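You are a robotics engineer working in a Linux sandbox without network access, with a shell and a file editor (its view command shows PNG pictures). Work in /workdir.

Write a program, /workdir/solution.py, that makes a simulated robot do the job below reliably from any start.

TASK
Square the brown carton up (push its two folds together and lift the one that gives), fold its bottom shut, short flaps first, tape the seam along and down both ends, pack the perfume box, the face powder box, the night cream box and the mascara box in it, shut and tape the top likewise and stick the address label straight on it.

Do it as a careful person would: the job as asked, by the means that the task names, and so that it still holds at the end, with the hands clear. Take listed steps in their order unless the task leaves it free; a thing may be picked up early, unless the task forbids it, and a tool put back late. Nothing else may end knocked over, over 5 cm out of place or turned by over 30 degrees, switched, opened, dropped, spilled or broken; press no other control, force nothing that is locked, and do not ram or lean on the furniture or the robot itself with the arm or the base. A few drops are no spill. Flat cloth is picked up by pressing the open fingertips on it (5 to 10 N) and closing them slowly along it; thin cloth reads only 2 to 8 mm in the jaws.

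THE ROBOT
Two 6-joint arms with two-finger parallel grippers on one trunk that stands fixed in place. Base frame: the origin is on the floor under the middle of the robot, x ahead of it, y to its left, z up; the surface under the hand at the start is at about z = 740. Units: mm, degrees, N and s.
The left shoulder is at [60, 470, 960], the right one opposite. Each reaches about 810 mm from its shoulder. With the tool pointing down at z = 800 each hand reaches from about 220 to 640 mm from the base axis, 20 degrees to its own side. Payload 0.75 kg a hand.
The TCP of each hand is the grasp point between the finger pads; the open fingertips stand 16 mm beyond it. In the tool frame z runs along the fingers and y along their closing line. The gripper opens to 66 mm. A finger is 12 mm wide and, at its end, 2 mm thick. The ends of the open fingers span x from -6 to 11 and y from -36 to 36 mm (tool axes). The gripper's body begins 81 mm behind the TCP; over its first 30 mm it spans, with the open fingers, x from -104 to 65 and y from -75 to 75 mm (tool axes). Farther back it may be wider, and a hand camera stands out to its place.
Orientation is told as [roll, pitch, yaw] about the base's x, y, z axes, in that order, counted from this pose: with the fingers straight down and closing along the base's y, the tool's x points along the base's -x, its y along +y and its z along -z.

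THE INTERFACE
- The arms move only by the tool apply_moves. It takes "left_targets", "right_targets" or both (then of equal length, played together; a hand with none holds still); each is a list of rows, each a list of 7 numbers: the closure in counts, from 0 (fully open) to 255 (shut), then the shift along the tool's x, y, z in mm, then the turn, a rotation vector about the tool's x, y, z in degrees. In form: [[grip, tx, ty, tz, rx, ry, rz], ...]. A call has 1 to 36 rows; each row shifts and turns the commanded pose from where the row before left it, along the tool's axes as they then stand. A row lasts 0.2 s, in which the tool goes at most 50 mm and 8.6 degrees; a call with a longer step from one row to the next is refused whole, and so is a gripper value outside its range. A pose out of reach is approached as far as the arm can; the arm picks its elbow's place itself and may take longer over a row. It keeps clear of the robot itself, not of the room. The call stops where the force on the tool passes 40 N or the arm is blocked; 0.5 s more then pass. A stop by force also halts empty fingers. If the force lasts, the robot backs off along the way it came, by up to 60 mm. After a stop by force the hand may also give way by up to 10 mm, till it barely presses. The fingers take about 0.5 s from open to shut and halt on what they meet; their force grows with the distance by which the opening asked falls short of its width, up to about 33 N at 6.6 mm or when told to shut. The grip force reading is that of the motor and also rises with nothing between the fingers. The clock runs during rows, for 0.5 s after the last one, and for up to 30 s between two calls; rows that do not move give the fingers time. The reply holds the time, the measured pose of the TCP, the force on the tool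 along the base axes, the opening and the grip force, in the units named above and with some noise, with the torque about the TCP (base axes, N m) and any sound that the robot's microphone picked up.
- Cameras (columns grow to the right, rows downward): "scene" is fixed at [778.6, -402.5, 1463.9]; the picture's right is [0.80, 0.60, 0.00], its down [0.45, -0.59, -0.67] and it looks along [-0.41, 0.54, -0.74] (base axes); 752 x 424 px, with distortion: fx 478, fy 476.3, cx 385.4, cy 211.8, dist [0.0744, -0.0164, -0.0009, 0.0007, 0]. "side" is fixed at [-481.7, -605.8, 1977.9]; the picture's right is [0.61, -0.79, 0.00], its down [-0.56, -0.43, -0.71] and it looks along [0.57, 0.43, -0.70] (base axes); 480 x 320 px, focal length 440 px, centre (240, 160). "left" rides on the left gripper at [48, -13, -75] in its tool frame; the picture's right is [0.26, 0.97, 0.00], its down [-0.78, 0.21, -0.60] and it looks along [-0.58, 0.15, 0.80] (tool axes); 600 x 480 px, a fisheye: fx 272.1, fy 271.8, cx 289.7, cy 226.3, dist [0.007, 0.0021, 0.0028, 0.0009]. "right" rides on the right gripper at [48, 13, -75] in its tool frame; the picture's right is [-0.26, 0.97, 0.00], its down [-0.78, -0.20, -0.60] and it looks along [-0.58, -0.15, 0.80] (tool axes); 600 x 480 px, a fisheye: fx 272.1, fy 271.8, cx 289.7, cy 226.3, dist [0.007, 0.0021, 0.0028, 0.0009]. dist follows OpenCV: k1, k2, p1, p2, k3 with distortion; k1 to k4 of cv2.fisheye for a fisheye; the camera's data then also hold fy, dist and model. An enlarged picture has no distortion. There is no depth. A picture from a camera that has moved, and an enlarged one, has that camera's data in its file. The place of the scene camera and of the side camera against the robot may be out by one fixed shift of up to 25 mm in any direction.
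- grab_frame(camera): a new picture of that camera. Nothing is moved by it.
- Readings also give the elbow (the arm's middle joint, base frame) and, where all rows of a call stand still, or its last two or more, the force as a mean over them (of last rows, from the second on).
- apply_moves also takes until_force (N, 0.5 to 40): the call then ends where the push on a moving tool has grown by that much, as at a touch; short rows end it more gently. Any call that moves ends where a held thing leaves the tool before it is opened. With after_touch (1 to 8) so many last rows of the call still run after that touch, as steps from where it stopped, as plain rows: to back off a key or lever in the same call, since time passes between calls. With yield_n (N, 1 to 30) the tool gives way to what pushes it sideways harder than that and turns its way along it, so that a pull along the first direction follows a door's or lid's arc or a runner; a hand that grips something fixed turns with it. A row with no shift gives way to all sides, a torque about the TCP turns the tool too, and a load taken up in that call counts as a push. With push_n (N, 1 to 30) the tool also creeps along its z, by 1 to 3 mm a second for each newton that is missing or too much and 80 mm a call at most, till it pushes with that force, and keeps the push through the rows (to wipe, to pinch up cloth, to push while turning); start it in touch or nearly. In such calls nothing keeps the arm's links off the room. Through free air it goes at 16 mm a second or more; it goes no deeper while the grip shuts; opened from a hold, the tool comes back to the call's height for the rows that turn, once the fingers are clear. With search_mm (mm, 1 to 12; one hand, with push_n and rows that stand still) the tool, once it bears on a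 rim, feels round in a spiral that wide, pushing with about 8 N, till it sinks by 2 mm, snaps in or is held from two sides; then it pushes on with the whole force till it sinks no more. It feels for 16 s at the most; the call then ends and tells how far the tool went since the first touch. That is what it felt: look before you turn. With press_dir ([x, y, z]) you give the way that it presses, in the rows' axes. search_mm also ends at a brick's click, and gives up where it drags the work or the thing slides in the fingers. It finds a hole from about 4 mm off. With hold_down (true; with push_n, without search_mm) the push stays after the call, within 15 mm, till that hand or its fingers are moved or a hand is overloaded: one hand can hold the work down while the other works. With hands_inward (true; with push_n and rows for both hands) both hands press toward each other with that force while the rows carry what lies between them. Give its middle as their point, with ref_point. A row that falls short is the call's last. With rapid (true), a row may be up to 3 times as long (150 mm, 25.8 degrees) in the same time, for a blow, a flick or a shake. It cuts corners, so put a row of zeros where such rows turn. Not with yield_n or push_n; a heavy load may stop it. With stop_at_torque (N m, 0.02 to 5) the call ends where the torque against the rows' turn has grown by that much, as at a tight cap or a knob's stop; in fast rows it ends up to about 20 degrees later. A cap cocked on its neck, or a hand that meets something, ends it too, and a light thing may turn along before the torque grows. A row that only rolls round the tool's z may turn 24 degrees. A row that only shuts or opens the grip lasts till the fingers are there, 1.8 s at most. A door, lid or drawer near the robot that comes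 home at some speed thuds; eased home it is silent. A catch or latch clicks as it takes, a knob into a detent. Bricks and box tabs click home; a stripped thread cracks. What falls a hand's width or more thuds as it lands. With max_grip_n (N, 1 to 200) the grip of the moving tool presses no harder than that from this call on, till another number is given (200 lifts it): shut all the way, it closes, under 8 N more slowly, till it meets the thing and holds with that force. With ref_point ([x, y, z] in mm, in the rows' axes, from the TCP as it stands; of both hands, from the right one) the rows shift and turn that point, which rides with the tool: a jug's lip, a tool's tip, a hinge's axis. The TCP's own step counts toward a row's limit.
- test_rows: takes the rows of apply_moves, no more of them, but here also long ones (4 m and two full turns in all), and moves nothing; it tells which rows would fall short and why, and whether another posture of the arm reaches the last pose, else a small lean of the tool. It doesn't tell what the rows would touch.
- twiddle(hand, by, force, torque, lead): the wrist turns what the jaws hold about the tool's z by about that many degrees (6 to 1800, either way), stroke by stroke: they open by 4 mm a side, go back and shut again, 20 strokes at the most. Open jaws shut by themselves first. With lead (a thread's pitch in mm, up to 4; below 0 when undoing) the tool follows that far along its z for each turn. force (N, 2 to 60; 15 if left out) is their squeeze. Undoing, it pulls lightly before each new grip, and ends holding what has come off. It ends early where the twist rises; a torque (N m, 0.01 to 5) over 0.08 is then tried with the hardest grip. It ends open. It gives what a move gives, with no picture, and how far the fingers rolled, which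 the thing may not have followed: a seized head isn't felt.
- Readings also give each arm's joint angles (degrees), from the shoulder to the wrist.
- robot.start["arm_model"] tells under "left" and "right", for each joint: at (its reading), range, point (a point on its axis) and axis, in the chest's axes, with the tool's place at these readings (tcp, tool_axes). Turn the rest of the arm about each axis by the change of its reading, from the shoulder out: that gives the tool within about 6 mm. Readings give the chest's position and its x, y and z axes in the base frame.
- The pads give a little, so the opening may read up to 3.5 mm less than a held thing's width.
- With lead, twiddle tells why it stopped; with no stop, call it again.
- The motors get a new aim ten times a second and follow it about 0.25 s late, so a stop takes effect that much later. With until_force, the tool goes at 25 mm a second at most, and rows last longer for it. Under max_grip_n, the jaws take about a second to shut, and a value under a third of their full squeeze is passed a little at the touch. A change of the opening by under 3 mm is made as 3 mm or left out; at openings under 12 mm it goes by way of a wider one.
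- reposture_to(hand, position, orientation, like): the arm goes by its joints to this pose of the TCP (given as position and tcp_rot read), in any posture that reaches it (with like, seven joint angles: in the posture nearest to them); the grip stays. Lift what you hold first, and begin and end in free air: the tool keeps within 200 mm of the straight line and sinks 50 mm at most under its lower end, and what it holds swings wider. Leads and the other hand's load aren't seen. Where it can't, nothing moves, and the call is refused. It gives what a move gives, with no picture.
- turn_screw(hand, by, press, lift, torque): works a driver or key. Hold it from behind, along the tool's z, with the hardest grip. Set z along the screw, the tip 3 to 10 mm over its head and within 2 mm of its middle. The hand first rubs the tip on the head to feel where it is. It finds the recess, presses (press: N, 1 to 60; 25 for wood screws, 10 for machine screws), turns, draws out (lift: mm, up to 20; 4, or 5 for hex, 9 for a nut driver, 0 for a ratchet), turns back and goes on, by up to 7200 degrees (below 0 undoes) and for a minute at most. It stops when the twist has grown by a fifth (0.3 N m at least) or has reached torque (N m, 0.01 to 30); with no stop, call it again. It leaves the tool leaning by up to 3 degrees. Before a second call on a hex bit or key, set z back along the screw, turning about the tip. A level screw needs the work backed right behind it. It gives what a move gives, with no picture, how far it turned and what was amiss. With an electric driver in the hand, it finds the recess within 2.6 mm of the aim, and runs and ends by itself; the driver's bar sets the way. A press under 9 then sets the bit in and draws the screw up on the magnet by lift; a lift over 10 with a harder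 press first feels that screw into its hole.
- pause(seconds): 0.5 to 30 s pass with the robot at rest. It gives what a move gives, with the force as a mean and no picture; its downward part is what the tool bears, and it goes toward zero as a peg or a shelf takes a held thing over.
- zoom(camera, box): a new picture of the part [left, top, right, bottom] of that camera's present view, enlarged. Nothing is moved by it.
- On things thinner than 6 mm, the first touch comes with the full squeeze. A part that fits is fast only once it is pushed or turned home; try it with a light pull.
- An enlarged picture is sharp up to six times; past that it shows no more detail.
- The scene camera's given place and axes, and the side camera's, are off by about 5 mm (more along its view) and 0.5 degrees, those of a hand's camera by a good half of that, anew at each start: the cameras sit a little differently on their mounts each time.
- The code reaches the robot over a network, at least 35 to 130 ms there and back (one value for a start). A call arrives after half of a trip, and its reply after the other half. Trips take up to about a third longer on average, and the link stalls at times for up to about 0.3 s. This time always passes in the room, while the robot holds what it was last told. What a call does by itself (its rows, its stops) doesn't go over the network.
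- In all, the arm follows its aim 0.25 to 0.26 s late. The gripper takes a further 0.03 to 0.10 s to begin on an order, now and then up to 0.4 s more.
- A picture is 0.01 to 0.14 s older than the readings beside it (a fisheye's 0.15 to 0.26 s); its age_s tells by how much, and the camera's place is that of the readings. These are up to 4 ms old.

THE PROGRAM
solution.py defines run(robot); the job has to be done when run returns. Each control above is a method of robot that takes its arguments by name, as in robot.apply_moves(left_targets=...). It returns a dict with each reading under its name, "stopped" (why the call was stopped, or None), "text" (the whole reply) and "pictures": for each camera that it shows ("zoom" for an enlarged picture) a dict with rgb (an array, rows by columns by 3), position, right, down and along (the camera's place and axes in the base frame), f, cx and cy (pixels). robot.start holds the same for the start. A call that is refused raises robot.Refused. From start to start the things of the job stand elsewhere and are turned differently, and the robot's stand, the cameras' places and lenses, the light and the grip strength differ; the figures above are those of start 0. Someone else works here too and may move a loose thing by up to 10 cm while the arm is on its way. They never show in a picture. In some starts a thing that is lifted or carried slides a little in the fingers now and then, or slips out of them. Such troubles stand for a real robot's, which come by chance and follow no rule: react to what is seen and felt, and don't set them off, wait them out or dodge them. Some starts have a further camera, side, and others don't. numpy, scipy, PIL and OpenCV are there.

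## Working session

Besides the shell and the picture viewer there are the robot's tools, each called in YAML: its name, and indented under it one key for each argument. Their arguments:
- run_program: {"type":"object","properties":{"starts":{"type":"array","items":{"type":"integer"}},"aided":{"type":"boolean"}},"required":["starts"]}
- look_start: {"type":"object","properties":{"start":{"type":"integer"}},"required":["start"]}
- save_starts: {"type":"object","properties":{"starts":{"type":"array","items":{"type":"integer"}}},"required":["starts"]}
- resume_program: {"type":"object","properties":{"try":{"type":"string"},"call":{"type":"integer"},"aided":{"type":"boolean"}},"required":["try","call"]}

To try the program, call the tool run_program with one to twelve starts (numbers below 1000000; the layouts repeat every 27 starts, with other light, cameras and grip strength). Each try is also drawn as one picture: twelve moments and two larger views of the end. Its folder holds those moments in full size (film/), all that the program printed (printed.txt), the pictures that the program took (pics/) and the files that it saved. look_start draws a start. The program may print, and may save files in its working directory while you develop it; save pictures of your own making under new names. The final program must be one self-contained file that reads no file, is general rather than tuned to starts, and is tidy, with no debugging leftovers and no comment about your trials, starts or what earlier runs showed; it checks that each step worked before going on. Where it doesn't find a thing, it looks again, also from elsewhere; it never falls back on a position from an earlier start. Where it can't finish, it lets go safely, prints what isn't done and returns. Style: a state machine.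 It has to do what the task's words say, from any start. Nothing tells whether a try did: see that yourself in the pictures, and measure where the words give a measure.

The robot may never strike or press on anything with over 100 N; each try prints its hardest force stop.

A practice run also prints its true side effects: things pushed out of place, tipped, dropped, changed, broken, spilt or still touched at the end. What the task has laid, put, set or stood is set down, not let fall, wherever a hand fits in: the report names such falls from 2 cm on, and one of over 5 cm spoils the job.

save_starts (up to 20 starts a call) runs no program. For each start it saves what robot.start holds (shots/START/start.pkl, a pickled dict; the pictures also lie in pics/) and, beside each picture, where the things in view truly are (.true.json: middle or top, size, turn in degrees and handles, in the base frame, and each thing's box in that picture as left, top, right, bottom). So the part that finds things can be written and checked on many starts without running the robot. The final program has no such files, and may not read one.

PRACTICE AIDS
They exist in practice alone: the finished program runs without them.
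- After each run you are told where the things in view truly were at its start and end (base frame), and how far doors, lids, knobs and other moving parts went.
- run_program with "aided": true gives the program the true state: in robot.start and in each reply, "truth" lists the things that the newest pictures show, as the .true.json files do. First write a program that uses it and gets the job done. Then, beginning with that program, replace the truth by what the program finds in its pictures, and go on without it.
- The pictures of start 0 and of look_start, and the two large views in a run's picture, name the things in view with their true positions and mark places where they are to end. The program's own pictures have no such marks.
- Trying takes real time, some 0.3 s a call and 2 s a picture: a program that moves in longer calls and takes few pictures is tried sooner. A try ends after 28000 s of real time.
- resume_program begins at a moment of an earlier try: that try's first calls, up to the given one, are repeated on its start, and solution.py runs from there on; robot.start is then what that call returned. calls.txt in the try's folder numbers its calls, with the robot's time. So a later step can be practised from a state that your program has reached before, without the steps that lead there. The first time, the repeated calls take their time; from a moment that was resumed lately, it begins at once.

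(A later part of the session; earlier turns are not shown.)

```bash
cd /workdir; sed -n 640,900p dev/p_6job.py
```

```text
    def note_gun(self, pose):
        self.gun, self.room.blocks["gun"] = pose, Group(gun_blocks(pose))

    def take_gun(self):
        """Grip the tape gun as it lies, roll it upright and see how it sits in the fingers."""
        rig, left = self.rig, self.left
        for _ in range(3):
            hands = [gun @ GUN_GRIP for gun in gun_rising(self.gun, self.plan.slide(self.gun)) + [gun_aloft(self.gun)]]
            self.room.enter(left, [from_above(hands[0], 110) + hands[1:]], opening(58), ("gun", "table", "clutter"))
            place, share, _ = fit_gun([self.scout.shot(left)], place_of(self.gun))
            print("   gun", place - place_of(self.gun), round(share, 2))  # DEV
            if share > 0.5:
                break
            self.search_gun()
        else:
            raise Trouble("the tape gun does not stay in sight")
        self.note_gun(lying(place, GUN_Z))
        hands = [gun @ GUN_GRIP for gun in gun_rising(self.gun, self.plan.slide(self.gun)) + [gun_aloft(self.gun)]]
        rig.settle({left: hands[0].shifted(52 * EZ)})
        rig.move(left, hands[0], step=10)
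        for force in (12, 200):
            rig.set_grip({left: SHUT}, force)
        self.check_gun()
        self.take_up(left, "gun", hands[0], 0)
        rig.play({left: hands[1:16]})
        left.load = GUN_LOAD
        rig.move(left, *hands[16:], step=18, turn=5)
        self.slip = np.zeros(6)
        self.see_gun()
        return "aim_gun"

    def look_for_gun(self, *middle):
        """Pictures round this point in the frame of the gun as it last lay, and the area to search in them."""
        sights = self.scout.look_round([self.left], self.gun @ vec(middle), ((10, 150), (30, 100), (25, -150)), 330)
        return sights, (self.gun.p[:2] - 170, vec(470, 370))

    def search_gun(self):
        place, share = find_gun(*self.look_for_gun(90, 0, 0))
        if share < 0.3:
            raise Trouble("the tape gun is not to be seen")
        self.gun_home = lying(place, GUN_Z)
        self.note_gun(self.gun_home)

    def has_gun(self):
        return 17 < self.left.width < 34

    def check_gun(self):
        if not self.has_gun():
            raise Trouble("the tape gun is not in the hand")

    @property
    def gun_grip(self):
        """The hand's pose on the gun; making up for all of its cocking would pry the fingers open."""
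        return slipped(np.r_[self.slip[:5], np.clip(self.slip[5], -13, 4)])

    def gun_hand(self, gun):
        """The hand's pose for this pose of the gun on the carton; where the arm cannot manage that, the gun goes a little askew."""
        def managed(hand):
            q, miss = self.left.ik(hand, self.left.q_goal)
            return np.hypot(*self.left.wrist(hand)[:2]) < GUN_REACH and miss < 1 and abs(q[4]) > STRETCHED + 4

        hands = [self.carton @ gun @ Pose().turned(angle * EY, ROLLER) @ self.gun_grip for angle in sorted(range(-24, 25, 2), key=abs)]
        return next(filter(managed, hands), hands[0])

    def see_gun(self):
        """Measure how the gun sits in the fingers; returns how far that can be trusted, from 0 to 1."""
        self.check_gun()
        sight, hand, slip = self.scout.shot(self.left), self.left.pose, self.slip
        best, trust = 0.5, 0.0
        for turn, shift in product((0, -8, 8, -16, 16), (0, 4, -4)):
            x, share, _ = fit([sight], lambda x: gun_reds(hand @ slipped(x).inv()), slip * (1, 0, 1, 0, 1, 1) + (0, 0, shift, 0, turn, 0),
                              (3, 0.7, 3, 1.2, 6, 4), "reddish", (10, 6, 3, 2), 4.0, "not reddish")
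            worth = share - 0.01 * abs(x[4] - slip[4])
            if worth > best:
                best, trust, self.slip = worth, np.interp(share, (0.7, 0.85), (0.25, 1)), x
            if share > 0.82:
                break
        self.share = best  # DEV
        return trust

    def roller_push(self, gun, along, up):
        return self.carton.R @ (along * cross(gun.R[:, 2], EZ) + up * EZ), self.gun_grip.inv() @ ROLLER

    def swipe(self, keys):
        """Take the roller through these keys in one go, before its push can pry the fingers open."""
        guns = [gun_at(*key[:-2], swing=self.swing).shifted(self.steering) for key in keys]
        self.rig.play({self.left: [self.gun_hand(gun) for gun in guns]},
                      pushes={self.left: [self.roller_push(gun, *key[-2:]) for gun, key in zip(guns, keys)]})
        self.see_gun()
        gunrep(self, vec(keys[-1]).round())  # DEV

    def roll(self, *keys, step=5.0, axes=EY):
        """Take the gun's roller through these keys, steering it along these axes; returns where it has got to."""
        left = self.left
        for *place, along, up in keys:
            gun, slip = gun_at(*place, swing=self.swing).shifted(self.steering), self.slip
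            self.rig.move(left, self.gun_hand(gun), step=step, turn=3, push=self.roller_push(gun, along, up))
            trust = self.see_gun()
            self.slip = slip + trust * (self.slip - slip)
            reached, meant = (self.carton.inv() @ hand @ slipped(self.slip).inv() @ ROLLER for hand in (left.pose, left.goal))
            self.steering += 0.6 * axes * (np.clip(meant - reached, -13, 13) - self.steering)
            if up < -3:      # it bears on the lid, and so shows how much higher that is than was thought
                self.steering[2] += 0.7 * (np.clip(reached[2] - TOP, -8, 5) - self.steering[2])
            gunrep(self, vec(*place[:3], along, up).round())  # DEV
        return reached

    def aim_gun(self):
        """Bring the roller before the near end; a gun that has slid far in the fingers is better taken anew."""
        rig, left = self.rig, self.left
        paths = {swing: [self.gun_hand(gun_at(*key, swing=swing)) for key in TAPING] for swing in (2, 5, 8, 11)}
        self.swing = next((swing for swing, path in paths.items() if left.courses(path)), max(paths))
        self.room.enter(left, [paths[self.swing]], None, ("carton", "table", "clutter"))
        if not (self.see_gun() and abs(self.slip[4]) < 13 and self.slip[2] < 5.8) and self.troubles["aim_gun"] < 2:
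            raise Trouble("the tape gun has slid in the fingers")
        print("   aimed", self.slip, self.swing)  # DEV
        rig.move(left, self.gun_hand(gun_at(*TAPING[1], swing=self.swing)), step=12)
        rig.settle({left: left.goal}, 1.5)
        return "start_tape"

    def start_tape(self):
        """Lay the tape up the near end and onto the lid; it rips off the roll as it is laid, and snaps where a strip ends."""
        rig, self.steering = self.rig, np.zeros(3)
        rig.move(self.right, self.right.goal, push=(-14 * EZ, TIP))
        self.roll(*AGAINST_THE_END)
        rig.heard.clear()
        self.swipe(UP_THE_END)
        caught = rig.heard["rip"]
        del rig.heard["snap"]      # of a scrap laid as the roller came against the wall
        self.roll(*ONTO_THE_LID)
        if not caught or rig.heard["snap"] and self.troubles["start_tape"] < 2:
            raise Trouble("the tape has not caught")
        return "run_tape"

    def run_tape(self):
        """With the right hand beside the seam, lay the tape along it and down the far end, and cut it."""
        rig, left, right = self.rig, self.left, self.right
        self.holding[right], beside = "right flap", self.beside_seam
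        rig.move(right, right.goal.shifted(15 * EZ), step=5)
        self.move(right, (self.carton.inv() @ right.goal).shifted(-70 * EY), beside.shifted(15 * EZ), beside.shifted(10 * EZ), step=15)
        self.press({right: [(beside.shifted(up * EZ), -newtons * EZ) for up, newtons in stepped([(10, 0), (0, 0), (0, 18)], 3)]})
        self.roll(*ALONG_THE_SEAM[:-1], step=7, axes=EX + EY)
        higher = self.steering[2]
        self.roll(ALONG_THE_SEAM[-1], step=7)
        self.steering[[0, 2]] = 0, higher
        self.roll(OVER_THE_EDGE[0], step=4)
        for _ in range(3):
            if self.roll(*OVER_THE_EDGE[1:], step=4)[2] < TOP + higher - 15 and self.bear_on_end(LID + higher):
                break
            self.steering += (7, 0, -3)      # the roller is still on the lid
        for depth in range(19, 70, 7):
            if self.roll(down_the_end(depth), step=3)[2] < LID + higher - LEG + 5:
                break
        self.steering[2] += max(LEG - 6 - depth, 0)
        self.roll(*CUTTING)
        rig.move(left, *[self.gun_hand(gun_at(*key)) for key in LEAVING], step=10, turn=3)
        print("   heard", rig.heard)  # DEV
        return "put_gun_back"

    def bear_on_end(self, lid):
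        """Build up the push on the far end, keeping the roller high while the fingers give; tells whether it is on the wall."""
        for newtons in (4, 5.5, 7):
            along, _, height = self.roll(down_the_end(13, newtons), step=3)
            if along < ENDS - 16:
                return False
            self.steering[2] += np.clip(lid - 22 - height, 0, 12) / 2
        return True

    def put_gun_back(self):
        """Roll the gun down onto its side where it was found."""
        if self.holding[self.left] != "gun":
            return "tidy_gun"
        rig, left, gun = self.rig, self.left, self.gun_home
        self.see_gun()
        guns = [gun_aloft(gun)] + gun_rising(gun, self.plan.slide(gun))[::-1]
        paths = [[off_the_table(pose @ self.gun_grip.toward(GUN_GRIP, share)) for pose in guns] for share in (0, 0.5, 1)]
        hands = paths[self.room.enter(left, paths, None, ("table", "clutter"))]
        rig.move(left, hands[1].shifted(10 * EZ), *hands[2:8], step=18, turn=5)
        left.load = NO_LOAD
        rig.play({left: hands[8:]})
        self.let_go(left, 50, hands[-1].shifted(80 * EZ))
        self.note_gun(gun)
        return self.after_gun if fit_gun([self.scout.shot(left)], place_of(gun), (20, 10, 6, 3))[1] > 0.4 else "tidy_gun"

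    @property
    def after_gun(self):
        return "take_gun" if self.holding[self.right] == "lid" else "check_tape"

    def tidy_gun(self):
        """Look for a gun that has slipped out of the hand, and lay it on its side in its place."""
        rig, left, home = self.rig, self.left, place_of(self.gun_home)
        self.troubles["stray gun"] += 1
        if self.troubles["stray gun"] > 3:
            return self.after_gun
        sights, area = self.look_for_gun(10, -50, 60)
        (place, share), pitch = find_gun(sights, area), 0.0
        if share < 0.45:
            place, share, pitch = find_standing_gun(sights, area)
        print("   tidy", place, share, pitch, home)  # DEV
        if share < 0.45:
            return "tidy_gun"
        off, steps = vec(*(place - home)[:2], wrap(place[2] - home[2])), np.linspace(1, 0, 30)
        if pitch:
            self.room.blocks["gun"] = Group(gun_blocks(lying(place, GUN_Z) @ gun_standing(1, pitch)))
            grips = [[laying(pitch, way, t) for t in steps] for way in LAYING]
        else:
            self.note_gun(lying(place, GUN_Z))
            if np.all(np.abs(off) < (25, 25, 10)):
                return self.after_gun
            grips = [[GUN_GRIP.back(6) for _ in steps]]
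        paths = [[lying(home + t * off, GUN_Z) @ grip for t, grip in zip(steps, way)] for way in grips]
        hands = paths[self.room.enter(left, [head_on(path[0], 55) + path[4::5] for path in paths], opening(58), ("gun",))]
        rig.settle({left: hands[0].back(45)})
        rig.move(left, hands[0], step=8)
        rig.set_grip({left: SHUT})
        rig.play({left: hands})
        self.let_go(left, min(left.width + 20, 66), hands[-1].back(80))
        self.note_gun(self.gun_home)
        return "tidy_gun"

    def check_tape(self):
        """Let go of the carton and see whether the tape runs all the way; if not, the seam is taped again."""
        if self.holding[self.right]:
            above = self.right.goal.shifted(20 * EZ)
            self.let_go(self.right, 66, above, above.back(60), step=12)
        sights = self.see_carton(self.rig.arms, down=ALL_FLAPS)
        with suppress(Trouble):
            sights += self.scout.look_round([self.left], self.carton @ vec(LENGTH / 2, 0, 20), ((50, 50, 150),), 200)
        near_end, seam, far_end = np.split(tape_shown(sights, self.carton, LEG - 10), (4, -4))
        if seam.any():
            self.flaps[:] = 90
        if near_end.all() and seam.all() and far_end.all():
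            self.tick("shut and tape its " + ("top" if self.turned else "bottom"))
        elif self.troubles["check_tape"] < 2 or not seam.any():
            raise Trouble("the tape does not run all the way")
        return "take_label" if self.turned else "tip_over"

    # ---- turning the carton over and packing it

    def tip_over(self):
        """Take the carton between both hands and lay it on its far end."""
        rig = self.rig
        self.see_carton(rig.arms, ((30, 110),))
        start = place_of(self.carton)
        frames = [lying(start + share * (self.plan.turning - start)) @ tipping(share) for share in np.linspace(0, 1, 33)]
        along = next((x for x in (-57, -48, -39) if self.left.entries([frames[0] @ tongs(self.left, 35, x)])), -30)
        for arm in rig.arms:
            self.room.enter(arm, [[frames[0] @ tongs(arm, 22, along), *[frame @ tongs(arm, 0, along) for frame in frames[::4]]]], opening(48))
        rig.settle({arm: frames[0] @ tongs(arm, 8, along) for arm in rig.arms}, 1.5)

        def carry(steps):
            rig.play({arm: [frame @ tongs(arm, off, along) for frame, off, _ in steps] for arm in rig.arms},
                     pushes={arm: [(-arm.side * newtons * frame.R[:, 1], TIP) for frame, _, newtons in steps] for arm in rig.arms})

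        carry([(frames[0], *key) for key in stepped([(8, 0), (0, 0), (0, 12)], 4)])
        print("   tongs", [frames[0].inv() @ arm.pose @ TIP for arm in rig.arms])  # DEV
        if abs(np.linalg.norm(self.left.pose @ TIP - self.right.pose @ TIP) - WIDTH - 2 * CARD) > 12:
            raise Trouble("the carton is not between the hands")
        carry([(frame, 0, 12) for frame in frames + frames[-1:]])
        print("   tongs", [frames[-1].inv() @ arm.pose @ TIP for arm in rig.arms])  # DEV
        carry([(frames[-1], *key) for key in stepped([(0, 12), (0, 0), (22, 0)], 4)])
        self.stance = righting(0)
```

```bash
cd /workdir; sed -n 255,353p dev/p_5ways.py; cat dev/std.txt; cat dev/mk.sh; cat dev/harness.py; diff <(cat dev/core.py) /tmp/dev_bak_156/core.py && grep -n "bear_on_end" solution.py
```

```text
    drawn = vec(max((gun @ (250 * EY))[0] - 465, 0), slide, 0)      # to where the arm can lift it
    return [(gun @ Pose().turned(-80 * t * EX, ROLL_RIM)).shifted(-t * drawn) for t in np.linspace(0, 1, 19)]


def gun_standing(share, pitch):
    """The gun, from lying on its side to standing on its roll."""
    return Pose().turned(-90 * share * EX, ROLL_RIM) @ Pose().turned(share * pitch * EZ, (127, 27, 0))


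def laying(pitch, way, t):
    """The hand on a standing gun as it lays that down, with t going from 1 to 0."""
    first, last, along, end = way
    slant = rot((last + t * (first - last)) * EX) @ rot(along * EY)
    return gun_standing(end + t * (1 - end), pitch) @ Pose(47 * EX, slant @ TOOL_DOWN)


LAYING = [(20, 4, -25, 0), (38, 8, 0, 0), (38, 8, -25, 0), (90, 90, 0, 0.4), (90, 90, -30, 0.4)]
"""The hand's slant across the handle at first and at last, its slant along it, and how far the gun stands when it is let go."""


def gun_aloft(gun):
    """The gun upright and nose down, above the place where it lay."""
    hand = lying(place_of(gun)) @ gun_at(0, 0, 50) @ GUN_GRIP
    return Pose((*np.minimum((gun @ GUN_GRIP.p)[:2], (400, 350)), TABLE + 370), hand.R) @ GUN_GRIP.inv()


LEG = 45.0      # of tape down each end
LEAN = 10.0      # lets the gun's weight keep it from twisting out of the fingers as the roller leaves the wall
AGAINST_THE_END = [(-ENDS, LID - LEG, 80, newtons, 0) for newtons in (3, 4.5, 4.5)]
UP_THE_END = [(-ENDS, LID - LEG, 80, 7.5, 1), *np.linspace((-ENDS, LID - LEG, 80, 7.5, 2), (-ENDS, LID - 15, 80, 10, 3), 8),
              (-ENDS, LID - 13, 80, 9, 3), (-ENDS, LID - 12, 80, 7, 3)]
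ONTO_THE_LID = [(-ENDS, LID - 12, 80, LEAN, 4, 3), (-ENDS, LID + 2, 80, LEAN, 2, 3), (-ENDS + 2, LID + 20, 80, LEAN, 0, 3),
                (-98, LID + 18, 80, LEAN, 1, 1), (-94, TOP, 80, 0.3 * LEAN, 2, -4), (-82, TOP, 80, 2, -6.5)]
ALONG_THE_SEAM = [(s, TOP, tilt, 2, -6.5) for s, tilt in ((-60, 78), (-35, 74), (-10, 67), (15, 58), (40, 49), (60, 41), (78, 32), (95, 24))]
OVER_THE_EDGE = [(99, TOP, 22, 2, 0), (ENDS + 4, TOP, 20, 1, 0), (ENDS + 3, LID - 11, 20, 0, -1.5)]
CUTTING = [(ENDS, LID - LEG, 20, -2, 0), (ENDS + 2, LID - LEG + 3, 45, -2, 0), (ENDS + 8, LID - LEG + 6, 62, -2, 0),
           (ENDS + 40, LID - LEG + 14, 62, 0, 0)]
"""The roller's place along the seam and its height, the gun's tilt and any lean, and the roller's push along the seam and upward."""
TAPING = [(-ENDS - 14, LID + 40, 80), (-ENDS - 14, LID - LEG, 80)] + [
    key[:-2] for key in AGAINST_THE_END + UP_THE_END[::5] + ONTO_THE_LID + ALONG_THE_SEAM + OVER_THE_EDGE + CUTTING]
LEAVING = [(ENDS + 40, LID + 20, 62), (ENDS + 30, LID + 70, 82)]      # draws the hand in to where the shoulder lifts it with ease


def down_the_end(depth, newtons=7.0):
    return ENDS, LID - depth, 20, -newtons, -1.5


def tipping(share):
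    """The carton's middle, from where it stood on its flaps to where it lies on its far end."""
    return Pose((0, 0, np.interp(share, (0, 0.25, 0.75, 1), (ON_FLAPS, 160, 160, LENGTH / 2 + CARD))),
                rot(np.interp(share, (0.15, 0.85), (0, 90)) * EY))


def righting(share):
    """The middle of the carton, now with its open end up, from where it lay on one end to where it stands."""
    return Pose((0, 0, np.interp(share, (0, 0.2, 0.6, 0.8, 1), (LENGTH / 2 + CARD, 130, 125, 75, ON_BOTTOM + 2))),
                rot(np.interp(share, (0.15, 0.85), (-90, 0)) * EY))


def righting_grip(angle=0.0, lean=45.0):
    """The left hand on the flap by which it sets the carton on its bottom."""
    return flap_grip(LEFT, angle, -55, lean, 54) @ Pose(R=rot(180 * EZ))


def spreading(way, angle, off=0.0):
    """The right hand, shut, inside the right flap, with its fingers pointing this way."""
    return touch(on_flap(RIGHT, angle, 0, 52, -CARD - 3 - off), way)


SPREADING = [leaning(15, 42), leaning(15, 32), leaning(0, 42), leaning(25, 50)]
SPREAD, WIDE = -75.0, -37.0      # the long flaps are bent out this far, and spring back to here
FLOOR = 2 * CARD - ON_BOTTOM
PACKING = {"perfume box": (-34, 0, 14), "face powder box": (45, 14, 0), "night cream box": (45, 14, 0), "mascara box": (-34, 0, 14)}
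"""Where along the seam each box's pile is; the hand's lean and its shift along the box."""


def packing_grip(box, turn=0.0):
    _, lean, shift = PACKING[box.name]
    return spun(box_grip(box, lean, shift), turn)


LABEL_PLACE = Pose((0, -FLAP / 2, LID), rot(180 * EZ))      # in the carton's frame
PIN = -9.0      # where along its x the label is pinned down while the right hand lets go of it


def label_grip(lean, azimuth=0.0, roll=1, height=0.0):
    """The right hand with the label's free edge between its fingertips, in the label's frame."""
    return touch((9, 0, height), leaning(180 + azimuth, 90 - lean), roll * rot(azimuth * EZ) @ EY)


def labelling(grip):
    """The right hand as it comes down with the label in this grip, lays its far edge on and slides off it."""
    hands = [LABEL_PLACE @ grip.turned(-27 * EY, 9 * EX).shifted(height * EZ) for height in (60, 28, 5)]
    return hands + [hands[-1].back(50)]


def on_label(along, height, swing):
    """The left hand with both fingertips on the label."""
    return LABEL_PLACE @ touch((along, 0, height), leaning(swing, 15), EZ)
def before(j): j.troubles.clear()
def after(j):
    global END
    if j.troubles.total()>6: END=j.state
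    if j.state=='back_off': tell()
#!/bin/bash
# mk.sh < experiment : builds solution.py from the parts, the harness and stdin
cd /workdir; cat dev/core.py $(ls dev/p_*.py 2>/dev/null) dev/harness.py - > solution.py; python3 -m py_compile solution.py


# ---- dev only
import pickle, time, os, glob, io, traceback
np.set_printoptions(precision=1,suppress=True,linewidth=220)
Pose.__repr__=lambda s:'%s z%s y%s'%(s.p.round(1),(s.R[:,2]*100).round(),(s.R[:,1]*100).round())
class Dev:
    """wraps the robot: counts calls, keeps pictures and truth"""
    def __init__(s,robot): s.r=robot; s.start=robot.start; s.Refused=robot.Refused; s.n=0; s.T={}; s.shots=[]; s.heard=[]; s.t=0; s.said=[]
    def __getattr__(s,k):
        f=getattr(s.r,k)
        def call(**a):
            s.n+=1; r=f(**a); s.t=r.get('time_s',s.t)
            if r.get('pictures') and r.get('truth'): s.last={t['name'].replace('brown carton','c'):t for t in r['truth']}; s.T.update(s.last)
            s.heard+=[l.replace('heard: ','') for l in r.get('text','').split('\n') if l.startswith('heard')]
            if r.get('stopped'): print('   [%d stop: %s]'%(s.n,str(r['stopped'])[:70]))
            return r
        return call
class SceneView:
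    """A picture with its lens and the place it was taken from."""

    def __init__(self, picture):
        self.rgb = picture["rgb"]
        u, _, vt = np.linalg.svd(vec([picture[k] for k in ("right", "down", "along")]).T)
        self.pose = Pose(picture["position"], u @ vt)
        self.f = vec(picture["f"], picture.get("fy", picture["f"]))
        self.centre = vec(picture["cx"], picture["cy"])
        self.fisheye = picture.get("model") == "fisheye"
        self.dist = vec(list(picture.get("dist", ())) + [0] * 5)[:5]

    def bend(self, t):
        k, s = self.dist, t * t
        return 1 + s * (k[0] + s * (k[1] + s * (k[2] + s * k[3])))

    def warp(self, a, b):
        k1, k2, p1, p2, k3 = self.dist
        s = np.minimum(a * a + b * b, 2.0)
        return 1 + s * (k1 + s * (k2 + s * k3)), 2 * p1 * a * b + p2 * (s + 2 * a * a), p1 * (s + 2 * b * b) + 2 * p2 * a * b

    def project(self, points, pose=None):
        x, y, z = np.moveaxis((pose or self.pose).inv() @ points, -1, 0)
        if self.fisheye:
            r = np.hypot(x, y) + 1e-9
            t = np.arctan2(r, z)
            scale = t * self.bend(t) / r
            a, b = x * scale, y * scale
        else:
            a, b = x / np.maximum(z, 1e-3), y / np.maximum(z, 1e-3)
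            gain, da, db = self.warp(a, b)
            a, b = a * gain + da, b * gain + db
        return np.stack([a, b], -1) * self.f + self.centre

class Saver(pickle.Pickler):
    def persistent_id(s,o):
        if isinstance(o,type) and globals().get(o.__name__) is o: return o.__name__
        if isinstance(o,Dev): return 'DEV'
class Loader(pickle.Unpickler):
    def persistent_load(s,k): return globals()[k]
_sight=Sight.__init__
def sight(self,picture,arm):
    _sight(self,picture,arm)
    self.png,self.meta,self.w=cv2.imencode('.png',picture['rgb'])[1],{k:v for k,v in picture.items() if k!='rgb'},arm.width
    if 'DEV' in globals(): DEV.shots.append(dict(n=DEV.n,state=JOB.state,arm=arm.name,q=arm.q.copy(),reading=(arm.reading.p,arm.reading.R),offset=arm.offset.copy(),skew=arm.skew.copy(),width=arm.width,tone=arm.table_tone,
        meta={k:v for k,v in picture.items() if k!='rgb'},png=self.png,truth=getattr(DEV,'last',{})))
Sight.__init__=sight
def _get(s): return s.png,s.meta,s.arm,s.q,s.mount,s.hidden.astype(bool).tobytes()[:0],s.w
def _set(s,v): s.later=v
def wake(s):
    png,meta,arm,q,mount,_,w=s.later; keep=arm.q,arm.width; arm.q,arm.width=q,w; _sight(s,dict(meta,rgb=cv2.imdecode(png,1)),arm); arm.q,arm.width=keep; s.mount=mount; s.place(); s.png,s.meta,s.w=png,meta,w
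Sight.__getstate__=_get; Sight.__setstate__=_set
def heard():
    h=DEV.heard[:]; DEV.heard.clear(); return h
def TT(cams=('scene','side')):
    T={}
    for c in cams:
        try: DEV.last={}; DEV.grab_frame(camera=c); T.update(DEV.last)
        except DEV.Refused: pass
        if sum(k.startswith('c ') for k in T)>6: break
    return T
def szoom(P,half=50,cam='scene'):
    u,v=JOB.views[cam].project(vec(P)); w,h=(752,424) if cam=='scene' else (480,320); u=np.clip(u,half*1.3,w-half*1.3); v=np.clip(v,half,h-half)
    DEV.last={}; DEV.zoom(camera=cam,box=[int(u-half*1.3),int(v-half),int(u+half*1.3),int(v+half)]); return DEV.last
CP={'left wall':(101.7,0,0),'right wall':(-101.7,0,0),'back wall':(0,71.7,0)}
CV={'left bottom flap':(100,0,-42),'right bottom flap':(-100,0,-42),'left top flap':(100,0,42),'right top flap':(-100,0,42),
    'front bottom flap':(0,-70,-46),'back bottom flap':(0,70,-46),'front top flap':(0,-70,46),'back top flap':(0,70,46)}
def cpose(T):
    A=[];B=[]
    for k,p in CP.items():
        if 'c '+k in T: A.append(p);B.append(T['c '+k]['centre'])
    for k,p in CV.items():
        if 'c '+k in T: A.append(p);B.append(T['c '+k]['pivot'])
    if 'c' in T: A.append((0,-71.7,0));B.append(T['c']['centre'])
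    if len(A)<3: return Pose()
    A=vec(A);B=vec(B); R=Rotation.align_vectors(B-B.mean(0),A-A.mean(0))[0].as_matrix()
    return Pose(B.mean(0)-R@A.mean(0),R)
def flaps(T): return ' '.join('%s=%d'%(''.join(w[0] for w in n.split()[1:3]),round(float(str(t['now']).split()[0]))) for n,t in sorted(T.items()) if 'now' in t and n.startswith('c '))
def tell(tag='',T=None):
    T=TT() if T is None else T; c=cpose(T); print('  T',tag,c.p.round(),'hd %.1f up %.2f'%(wrap(place_of(c)[2],180),c.R[2,2]),flaps(T),*heard())
    return T
def truecarton(job,T):
    c=cpose(T)
    if c.R[:,2]@job.carton.R[:,2]<0: c=c@Pose(R=rot((180,0,0)))
    if c.R[:,0]@job.carton.R[:,0]<0: c=c@Pose(R=rot((0,0,180)))
    return c
def check_carton(job,T=None):
    T=T or TT(); d=job.carton.inv()@truecarton(job,T); print('  true-seen',d.p,rotvec(d.R),flaps(T))
def report(job,tag,zoom=0):
    T=TT(('side',))
    if len(T)<9: T=TT(('scene',))|T
    if zoom: szoom(job.carton.p+(0,0,50),zoom)
    d=job.carton.inv()@truecarton(job,T); k='b' if not job.turned else 't'
    print('  R',tag,'moved',d.p.round(),rotvec(d.R).round(),*[w for w in flaps(T).split() if w[1]==k or w[:2]=='lw'],*[a.name[0]+' %s F%s w%.1f'%((job.carton.R.T@(a.pose.p-a.goal.p)).round(),(job.carton.R.T@a.force).round(),a.width) for a in job.rig.arms if a.pose.p[2]<TABLE+300],*heard())
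def snapshot(job):
    b=io.BytesIO(); Saver(b).dump(job); pickle.dump((DEV.n,DEV.t,job.state,np.r_[job.left.q,job.right.q],job.start_id),open('snap_%03d.key'%DEV.n,'wb')); open('snap_%03d.job'%DEV.n,'wb').write(b.getvalue())
def restore(robot):
    q=np.r_[robot.start['left_joint angles'],robot.start['right_joint angles']][[0,1,3,4,5,6,7,8,10,11,12,13]] if 'left_joint angles' in robot.start else None
    best=None
    for f in sorted(glob.glob('/workdir/runs/*/snap_*.key'))[::-1]:
        n,t,state,qq,sid=pickle.load(open(f,'rb')); d=abs(t-robot.start['time_s'])*.3+np.abs(q-qq).sum()
        if best is None or d<best[0]-.01: best=d,f,n,t
    print('restored',best); DEV.n,DEV.t=best[2:]
    job=Loader(open(best[1][:-3]+'job','rb')).load()
    for k,v in Job(DEV).__dict__.items() if 'arm_model' in robot.start else (('troubles',Counter()),('taken',{}),('strokes',0),('holding',dict.fromkeys(job.rig.arms))):
        if k not in job.__dict__: setattr(job,k,dict.fromkeys(job.rig.arms) if k=='holding' else v)
    job.__dict__.pop('gun_grip',None)
    for v in job.views.values(): v.__class__=SceneView
    if job.state=='tape': job.state='start_tape'
    if not hasattr(job,'to_do'): job.to_do=[]
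    if not hasattr(job.rig,'heard'): job.rig.heard=Counter()
    if not hasattr(job,'stance'): job.stance=Pose(ON_FLAPS*EZ)
    if hasattr(job,'plan'): job.plan.__dict__.pop('slide',None)
    for a in job.rig.arms:
        if not hasattr(a,'cast'): a.cast=(a.table_tone+(.313,-.022,0))*(1,1,0)
    for x in getattr(job,'sights',[]): wake(x)
    if hasattr(job,'gun') and not hasattr(job,'gun_home'): job.gun_home=job.gun
    if not hasattr(job,'piles'): job.piles=Counter()
    if not hasattr(job,'boxes'): job.boxes={}
    for n,b in list(job.boxes.items()):
        if isinstance(b,Pose): job.note_box(Box(n,place_of(b),b.p[2]))
    for a in job.rig.arms:
        if not hasattr(a,'friction'): a.friction=vec(0.1, 0.65, 0.39, 0.14, 0.17, 0.17)
    return job
END=None; FIRST=None; LOUD=False
def before(job): pass
def after(job): pass
def run(robot):
    global DEV,JOB
    DEV=Dev(robot)
    if robot.start['time_s']>1: JOB=restore(robot); JOB.rig.note(robot.start)
    else:
        JOB=Job(DEV); JOB.start_id=0; JOB.views={k:SceneView(v) for k,v in robot.start['pictures'].items()}
        for v in JOB.views.values(): v.rgb=None
    if FIRST: JOB.state=FIRST
    try:
        before(JOB)
        while JOB.state!=END and JOB.state!='done':
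            t0=time.process_time(); print('== %s (call %d, %.0f s)'%(JOB.state,DEV.n,DEV.t))
            if hasattr(JOB,'advance'): JOB.advance()
            else: JOB.state=getattr(JOB,JOB.state)()
            JOB.rig.note(DEV.pause(seconds=.5)); snapshot(JOB); after(JOB)
            if time.process_time()-t0>15: print('   cpu',round(time.process_time()-t0))
        print('== end at %s (call %d, %.0f s)'%(JOB.state,DEV.n,DEV.t),len(JOB.to_do),'to do')
    except Exception: print(''.join(l for l in traceback.format_exc().splitlines(1) if '^' not in l and '~~' not in l)[-600:],'call',DEV.n)
    pickle.dump(dict(shots=DEV.shots,start={k:v for k,v in robot.start.items() if k!='pictures'},offs=[(a.offset,a.skew) for a in JOB.rig.arms]),open('shots.pkl','wb')); print('-'*2100)
def chop(every=4,zoom=0,upto=99):
    """report inside Job.press"""
    press=Job.press
    def p(self,rows):
        n=max(map(len,rows.values()))
        for k,i in enumerate(range(0,n,every)):
            if k>=upto: raise KeyError
            press(self,{a:r[min(i,len(r)-1):i+every] for a,r in rows.items()}); report(self,'row %d'%(i+every),zoom)
    Job.press=p
def trueroller(job,T):
    t=T.get('red tape gun')
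    if not t or not t.get('handles'): return None
    h,c=job.carton.inv()@vec([t['handles'][0],t['centre']]); d=c-h; a=np.degrees(np.arctan2(-d[2],-d[0]))
    e=gun_at(0,0,0).R@vec(93.4,17.2,0); al=a-np.degrees(np.arctan2(-e[2],-e[0]))
    r=c-gun_at(0,0,al)@vec(93.4,17.2,0); r[1]=c[1]+d[1]*1.45
    return np.r_[r,wrap(al)]
def I(v): return '('+' '.join('%d'%round(x) for x in np.ravel(v))+')'
def gunrep(job,key,zoom=0):
    T=dict(getattr(DEV,'last',{})); L=job.left; G=job.carton.inv()@L.pose@slipped(job.slip).inv(); t=trueroller(job,T)
    F=vec(key[3],0,key[4])-job.carton.R.T@(L.pose@job.gun_grip.inv()@ROLLER-L.goal@job.gun_grip.inv()@ROLLER)/(5.5 if key[2]>50 else 3.2,3,2.5 if key[2]>50 else 4.5)
    print('  G',I(key),'seen',I([*(G@ROLLER),np.degrees(np.arctan2(-G.R[2,0],-G.R[0,0]))]),'true',t is not None and I(t),'F %.1f %.1f'%(F[0],F[2]),'w',L.width,'slip',I(job.slip[[0,2,4,5]]),round(job.share*100),*heard())
    if zoom: szoom(job.carton@G@ROLLER,zoom)
def labelrep(job,tag,half=22):
    R=job.right; P=R.pose@vec(4,0,25) if tag not in('out','L off','end') else job.carton@LABEL_PLACE.p
    T={}
    for c in ('scene','side'):
        try: T.update(szoom(P,half if c=='scene' else half*.7,c))
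        except Exception: pass
    t=T.get('address label'); print('  L',tag,'w',R.width,t and ('in tool',R.pose.inv()@vec(t['centre']),'on carton',job.carton.inv()@vec(t['centre']),'yaw %.1f'%wrap(t['yaw']-place_of(job.carton)[2]),'tilt',t['tilt'],t['size'],t.get('foot_top_z')),'dev',(R.pose.p-R.goal.p).round(),R.force,*heard())

def packrep(job,box):
    s=job.scout.shot(job.left); t=getattr(DEV,'last',{}).get(box.name); b,share=box.fitted([s])
    top=box.foot@level(-box.size[:2]*.4,box.size[:2]*.8,3.,box.size[2])
    print('  P',box.name,'colour %.2f'%s.shows(box.colour,top).mean(),'fit',b.place-box.place,round(share,2),t and ('true',box.pose.inv()@vec(t['centre']),t['tilt']),*heard())
2541:            if self.roll(*OVER_THE_EDGE[1:], step=4)[2] < TOP + higher - 15 and self.bear_on_end(LID + higher):
2553:    def bear_on_end(self, lid):
```

resume_program:
  try: "156_start234"
  call: 500
  aided: true

```text
start 234: the program ran to its end; ended at 1047 s after 105 calls; force stops 0; side effects: none; picture: runs/157_start234/film.png
truly, at the start (base frame, mm): perfume box middle [455.0, 372.0, 757.0], turned 66.0 degrees; brown carton inside top [379.0, 134.0, 813.0], turned -79.0 degrees; face powder box middle [382.0, -171.0, 752.0], turned 24.0 degrees; night cream box middle [571.0, 349.0, 758.0], turned 135.0 degrees; mascara box middle [516.0, -190.0, 751.0], turned 128.0 degrees; address label middle [594.0, -150.0, 815.0], turned -98.0 degrees; brown carton back bottom flap middle [363.0, -11.0, 751.0], turned to 0.0 degrees (shut 90.0, open 0.0); brown carton back wall middle [443.0, 4.0, 751.0], turned to 178.0 degrees (shut 90.0, open 0.0); brown carton right wall middle [449.0, -26.0, 744.0], turned to 2.0 degrees (shut 90.0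, open 0.0); brown carton left bottom flap middle [336.0, 157.0, 748.0], turned to 0.0 degrees (shut 90.0, open 0.0); brown carton left wall middle [412.0, 171.0, 748.0], turned to 2.0 degrees (shut 90.0, open 0.0); brown carton right top flap middle [525.0, -11.0, 744.0], turned to -0.0 degrees (shut 90.0, open 0.0); brown carton back top flap middle [523.0, 19.0, 751.0], turned to 0.0 degrees (shut 90.0, open 0.0); brown carton front bottom flap middle [338.0, 127.0, 742.0], turned to 0.0 degrees (shut 90.0, open 0.0); purple sponge pack middle [405.0, -310.0, 785.0], turned -90.0 degrees; brown carton left top flap middle [488.0, 185.0, 748.0], turned to 0.0 degrees (shut 90.0, open 0.0)
truly, at the end (base frame, mm): brown carton middle [365.0, 174.0, 856.0], turned -161.0 degrees; perfume box middle [455.0, 372.0, 757.0], turned 66.0 degrees; brown carton inside top [389.0, 106.0, 896.0], turned -161.0 degrees; face powder box middle [428.0, 613.0, 752.0], turned 72.0 degrees; night cream box middle [365.0, 449.0, 758.0], turned 176.0 degrees; mascara box middle [366.0, 536.0, 751.0], turned -157.0 degrees; address label middle [594.0, -150.0, 815.0], turned -98.0 degrees; hook rack sign middle [445.0, -525.0, 766.0], turned -90.0 degrees; notched bar middle [380.0, -525.0, 749.0], turned -90.0 degrees; purple sponge pack middle [405.0, -310.0, 785.0], turned -90.0 degrees; brown carton front bottom flap middle [377.0, 141.0, 902.0], turned to 90.1 degrees (shut 90.0, open 0.0); pink sponge pack middle [505.0, -310.0, 785.0], turned -90.0 degrees; brown carton left bottom flap middle [451.0, 128.0, 898.0], turned to 89.9 degrees (shut 90.0, open 0.0); red tape gun middle [584.0, 527.0, 769.0], turned -2.0 degrees; hook rack base middle [565.0, -525.0, 751.0], turned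 -90.0 degrees; brown carton left wall middle [485.0, 140.0, 856.0], turned to 89.7 degrees (shut 90.0, open 0.0)
truly, parts that move: brown carton back bottom flap turns from 90 (shut) to 0 (open) degrees: 0 at the start, -1.5 to 90.3 on the way, 90.3 at the end; brown carton back wall turns from 90 (shut) to 0 (open) degrees: 178 at the start, 45 to 178 on the way, 90.3 at the end; brown carton right wall turns from 90 (shut) to 0 (open) degrees: 2 at the start, 2 to 135 on the way, 89.7 at the end; brown carton left bottom flap turns from 90 (shut) to 0 (open) degrees: 0 at the start, 0 to 90.4 on the way, 89.9 at the end; brown carton left wall turns from 90 (shut) to 0 (open) degrees: 2 at the start, 2 to 135 on the way, 89.7 at the end; brown carton right top flap turns from 90 (shut) to 0 (open) degrees: -0 at the start, -0 to -0 on the way, 0 at the end; brown carton back top flap turns from 90 (shut) to 0 (open) degrees: 0 at the start, 0 to 2.9 on the way, 0.8 at the end; brown carton front bottom flap turns from 90 (shut) to 0 (open) degrees: 0 at the start, -1.5 to 90.3 on the way, 90.1 at the end
 109. 110.] [ -7.  35. 101.   3.  34. -11.] 19
== check_tape (call 580, 994 s)
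   carton [381.4 108.7  19.6  90.9  89.4  90.   89.3  90. ] 0.96 [0.4 0.2 0.2 0.3 2.4 3.  1.7 3. ]
  true-seen [ 6.3 -4.7  1.6] [-1.3  0.9 -0.3] fb=90 lb=90 lw=90
   tape 2 2 10 69 76 73 74 73 73 71 69 72 72 71 72 73 0 36 43 43
check_tape: the tape does not run all the way
== end at back_off (call 605, 1047 s) 7 to do
----------------------------------------------------------------------------------------------------------------------------------------------------------------------------------------------------------------------------------------------------------------------------------------------------------------------------------------------------------------------------------------------------------------------------------------------------------------------------------------------------------------------------------------------------------------------------------------------------------------------------------------------------------------------------------------------------------------------------------------------------------------------------------------------------------------------------------------------------------------------------------------------------------------------------------------------------------------------------------------------------------------------------------------------------------------------------------------------------------------------------------------------------------------------------------------------------------------------------------------------------------------------------------------------------------------------------------------------------------------------------------------------------------------------------------------------------------------------------------------------------------------------------------------------------------------------------------------------------------------------------------------------------------------------------------------------------------------------------------------------------------------------------------------------------------------------------------------------------------------------------------------------------------------------------------------------------------------------------------------------------------------------------------------------------------------------------------------------------------------------------------------------------------------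--------------------
```

```bash
cd /workdir; grep -v "^---" runs/157_start234/printed.txt | cut -c1-170 | head -50; echo; grep -v "^---" runs/156_start234/printed.txt | awk '/== start_tape/{c++} c==1' | cut -c1-170 | head -60
```

```text
restored (np.float64(0.7104556578117283), '/workdir/runs/156_start234/snap_500.key', 500, 896.8)
== run_tape (call 500, 897 s)
  G (-60 62 78 2 -6) seen (-56 0 64 79) true (-52 -6 60 78) F 1.3 -5.9 w 19.5 slip (-1 5 -9 0) 91 rip
  G (-35 62 74 2 -6) seen (-33 2 64 75) true (-32 -6 61 73) F 1.4 -5.9 w 19.5 slip (-2 5 -9 0) 91 rip
  G (-10 62 67 2 -6) seen (-10 -1 64 67) true (-6 -4 60 67) F 1.0 -5.6 w 19.5 slip (-2 5 -9 0) 93 rip
  G (15 62 58 2 -6) seen (13 0 63 58) true (15 -5 61 57) F 1.2 -5.4 w 19.8 slip (-2 5 -9 1) 90 rip
  G (40 62 49 2 -6) seen (37 -1 63 49) true (39 -4 61 48) F 0.7 -5.5 w 20.0 slip (-2 5 -9 2) 93 rip
  G (60 62 41 2 -6) seen (57 -1 62 41) true (59 -5 60 40) F 0.3 -5.2 w 20.3 slip (-2 5 -10 3) 94 rip, rip
  G (78 62 32 2 -6) seen (75 -2 62 32) true (76 -8 60 31) F 0.4 -5.1 w 20.8 slip (-1 5 -10 5) 88 rip
  G (95 62 24 2 -6) seen (90 -2 63 23) true (92 -6 61 23) F 0.5 -4.8 w 21.1 slip (-1 5 -11 6) 88 rip
  G (99 62 22 2 0) seen (113 2 60 25) true (116 -3 53 26) F -0.6 -1.3 w 19.5 slip (-2 6 -11 1) 91
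  G (120 62 20 1 0) seen (128 3 52 24) true (128 -5 50 23) F -0.3 0.7 w 19.5 slip (-2 6 -10 -1) 89
  G (120 39 20 0 -2) seen (124 0 31 22) true (125 -8 28 22) F -1.4 -0.4 w 19.5 slip (-2 6 -10 -1) 89
  G (116 37 20 -4 -2) seen (120 13 29 22) true (123 7 22 23) F -4.4 -0.9 w 20.0 slip (-1 5 -5 -2) 89
  G (116 37 20 -6 -2) seen (122 3 13 25) true (123 -7 10 24) F -5.5 0.3 w 21.1 slip (-1 4 -4 -7) 84
  G (116 37 20 -7 -2) seen (121 -5 16 26) true (122 -12 13 26) F -6.0 0.9 w 23.1 slip (0 5 -5 -11) 82
  G (116 31 20 -7 -2) seen (121 -8 21 27) true (122 -13 20 26) F -6.1 -0.2 w 25.0 slip (0 5 -7 -16) 87 snap, rip
  G (116 24 20 -7 -2) seen (123 -1 14 27) true (122 -9 15 26) F -6.3 -0.3 w 25.5 slip (1 5 -7 -18) 92
  G (116 17 20 -7 -2) seen (122 0 9 26) true (123 -9 9 26) F -6.1 -0.8 w 25.5 slip (1 5 -7 -18) 90
  G (116 5 20 -2 0) seen (123 0 5 26) true (122 -9 7 24) F -1.1 0.4 w 25.5 slip (2 5 -7 -18) 90
  G (118 8 45 -2 0) seen (123 -2 16 48) true (123 -10 15 46) F 0.6 -0.2 w 25.2 slip (2 5 -7 -18) 91
  G (124 11 62 -2 0) seen (122 0 27 62) true (122 -7 24 61) F -0.5 -0.3 w 23.9 slip (3 5 -7 -15) 89
  G (156 19 62 0 0) seen (149 0 40 60) true (150 -6 37 59) F 0.1 -0.6 w 22.4 slip (3 5 -7 -11) 90
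   heard Counter({'heard': 13, 'rip': 13, 'snap': 2})
== put_gun_back (call 568, 973 s)
   enter left 0 [-10.  10. 101.  74. 109. 110.] [ -7.  35. 101.   3.  34. -11.] 19
== check_tape (call 580, 994 s)
   carton [381.4 108.7  19.6  90.9  89.4  90.   89.3  90. ] 0.96 [0.4 0.2 0.2 0.3 2.4 3.  1.7 3. ]
  true-seen [ 6.3 -4.7  1.6] [-1.3  0.9 -0.3] fb=90 lb=90 lw=90
   tape 2 2 10 69 76 73 74 73 73 71 69 72 72 71 72 73 0 36 43 43
check_tape: the tape does not run all the way
== end at back_off (call 605, 1047 s) 7 to do

== start_tape (call 468, 867 s)
  G (-116 5 80 3 0) seen (-116 1 1 80) true (-110 2 2 79) F 2.4 1.5 w 20.3 slip (-1 2 -5 1) 92
  G (-116 5 80 4 0) seen (-114 0 2 80) true (-110 -1 3 79) F 3.2 1.2 w 20.5 slip (-1 2 -5 2) 92
  G (-116 5 80 4 0) seen (-116 0 2 80) true (-110 1 3 79) F 3.3 1.2 w 20.5 slip (-1 2 -6 3) 93
  G (-116 38 80 7 3) seen (-114 -7 43 78) true (-109 -8 42 77) F 2.3 1.1 w 22.6 slip (0 3 -8 9) 90 rip
  G (-116 38 80 4 3) seen (-117 -9 48 79) true (-110 -7 42 79) F 3.1 -0.7 w 20.8 slip (0 4 -9 6) 90
  G (-116 52 80 2 3) seen (-106 -5 61 82) true (-101 -2 54 82) F 1.6 -0.4 w 19.8 slip (-1 5 -10 1) 92 rip
  G (-114 70 80 0 3) seen (-110 1 77 81) true (-106 5 71 80) F -0.2 0.4 w 19.5 slip (-1 5 -10 0) 93
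  G (-98 68 80 1 1) seen (-94 3 68 80) true (-89 3 63 80) F 0.3 0.8 w 19.5 slip (-1 5 -10 0) 93
  G (-94 62 80 2 -4) seen (-87 1 65 81) true (-82 0 61 81) F 0.9 -4.8 w 19.5 slip (-1 5 -9 0) 93
  G (-82 62 80 2 -6) seen (-80 2 64 80) true (-78 -1 60 79) F 1.6 -6.0 w 19.5 slip (-1 5 -9 0) 93 rip
== run_tape (call 500, 897 s)
  G (-60 62 78 2 -6) seen (-56 0 64 79) true (-52 -6 60 78) F 1.3 -6.0 w 19.5 slip (-1 5 -9 0) 91 rip
  G (-35 62 74 2 -6) seen (-33 -1 64 75) true (-28 -5 60 75) F 1.1 -5.8 w 19.5 slip (-1 5 -9 0) 93 rip
  G (-10 62 67 2 -6) seen (-11 0 64 67) true (-8 -3 61 67) F 1.2 -5.8 w 19.5 slip (-2 5 -9 1) 91 rip, rip
  G (15 62 58 2 -6) seen (14 0 63 58) true (16 -4 61 57) F 1.1 -5.4 w 19.8 slip (-2 5 -9 1) 89 rip
  G (40 62 49 2 -6) seen (38 -2 62 49) true (40 -6 60 48) F 0.4 -5.4 w 20.0 slip (-1 5 -10 2) 93 rip
  G (60 62 41 2 -6) seen (57 -1 62 41) true (57 -6 61 39) F 0.3 -5.2 w 20.3 slip (-1 5 -10 3) 92 rip, rip
  G (78 62 32 2 -6) seen (74 -2 62 32) true (75 -6 61 31) F 0.5 -5.0 w 20.8 slip (-1 6 -11 5) 86 rip
  G (95 62 24 2 -6) seen (90 1 63 23) true (92 -3 60 23) F 0.5 -4.9 w 21.1 slip (-1 6 -11 6) 91 rip
  G (99 62 22 2 0) seen (113 3 60 25) true (115 -2 54 26) F -0.6 -1.2 w 19.5 slip (-2 6 -11 1) 91
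  G (120 62 20 1 0) seen (128 3 53 24) true (128 -5 50 23) F -0.1 0.6 w 19.5 slip (-2 6 -10 -1) 91
  G (120 39 20 0 -2) seen (124 -1 31 22) true (124 -7 29 22) F -1.1 -0.7 w 19.5 slip (-2 6 -10 -1) 89
  G (116 37 20 -7 -2) seen (119 5 20 25) true (124 2 11 27) F -5.4 -1.0 w 21.3 slip (-1 6 -7 -6) 90
  G (116 31 20 -7 -2) seen (121 0 12 26) true (122 -9 8 26) F -6.4 -0.4 w 22.4 slip (-1 6 -6 -9) 86
  G (116 24 20 -7 -2) seen (122 -1 1 26) true (122 -10 0 26) F -6.2 0.1 w 23.4 slip (-1 6 -7 -13) 89 snap, rip
  G (116 5 20 -2 0) seen (123 -1 3 26) true (122 -9 3 24) F -1.1 0.0 w 23.4 slip (0 5 -6 -13) 88
  G (118 8 45 -2 0) seen (123 -4 10 48) true (122 -9 8 47) F 1.0 0.0 w 23.4 slip (0 5 -7 -13) 85
  G (124 11 62 -2 0) seen (129 -1 17 64) true (129 -7 14 63) F -0.5 0.5 w 22.9 slip (1 5 -7 -12) 88
  G (156 19 62 0 0) seen (159 3 32 63) true (155 -7 29 60) F -0.0 -0.7 w 21.3 slip (1 5 -7 -9) 82
   heard Counter({'rip': 14, 'heard': 13, 'snap': 2})
== put_gun_back (call 559, 965 s)
   enter left 0 [-10.  10. 103.  75. 108. 107.] [ -7.  36.  99.   3.  36. -13.] 20
== check_tape (call 571, 987 s)
   carton [381.6 109.   19.6  90.9  89.7  90.   89.1  90. ] 0.95 [0.4 0.2 0.2 0.3 2.4 3.  1.7 3. ]
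  true-seen [ 6.  -4.1  1.6] [-1.3  0.9 -0.7] fb=90 lb=90 lw=90
   tape 3 0 10 64 72 72 71 72 72 73 71 71 70 72 71 72 2 1 1 0
check_tape: the tape does not run all the way
  T  [389. 107. 858.] hd 18.8 up -1.00 fb=90 lb=90 lw=90 snap
== back_off (call 598, 1041 s)
== press_left_flap (call 599, 1042 s)
   carton [381.6 108.9  19.6  91.   87.4  90.   88.8  90. ] 0.95 [0.4 0.2 0.2 0.3 2.  3.  1.9 3. ]
  true-seen [ 5.9 -4.   1.6] [-1.3  0.9 -0.8] fb=90 lb=90 lw=90
   enter left 0 [ 36.   9. 105.  42.  53. -82.] [ 36.  13. 109.  46.  47. -89.] 170
== shut_lid (call 620, 1078 s)
   enter right 0 [ 48.  35.  65.  34.  41. -47.] [ 42.  43.  69.  66.  55. -96.] 144
  R held moved [ 6. -4.  0.] [-0. -0. -1.] bb=90 fb=90 lb=90 lw=90 rb=90 l [ 3.  1. -2.] F[ 2. -2. -2.] w0.0 r [ 1. -1.  3.] F[ 2.  0. 18.] w65.8
   carton [380.6 109.3  19.3  90.   90.   90.   90.   90. ] 0.82 [0.4 0.4 0.3 0.4 2.9 3.  2.3 3. ]
  true-seen [ 7.2 -4.3  0.1] [-0.3 -0.2 -0.2] bb=90 bt=0 bw=90 fb=90 lb=90 lt=0 lw=90 rb=90 rw=90
== take_gun (call 638, 1117 s)
   enter left 0 [ -6.  28.  87.  -0.  65. -13.] [-12.   9. 109.  81. 106. 101.] 35
   gun [  8.7 -14.4   2.5] 0.98
== aim_gun (call 654, 1143 s)
   enter left 0 [ 55. -13. 124. 123.  26.  63.] [13. 31. 81. 96. 61. 97.] 51
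   aimed [ 0.3  0.1  3.2 -0.1 -7.9 -0.3] 2
```

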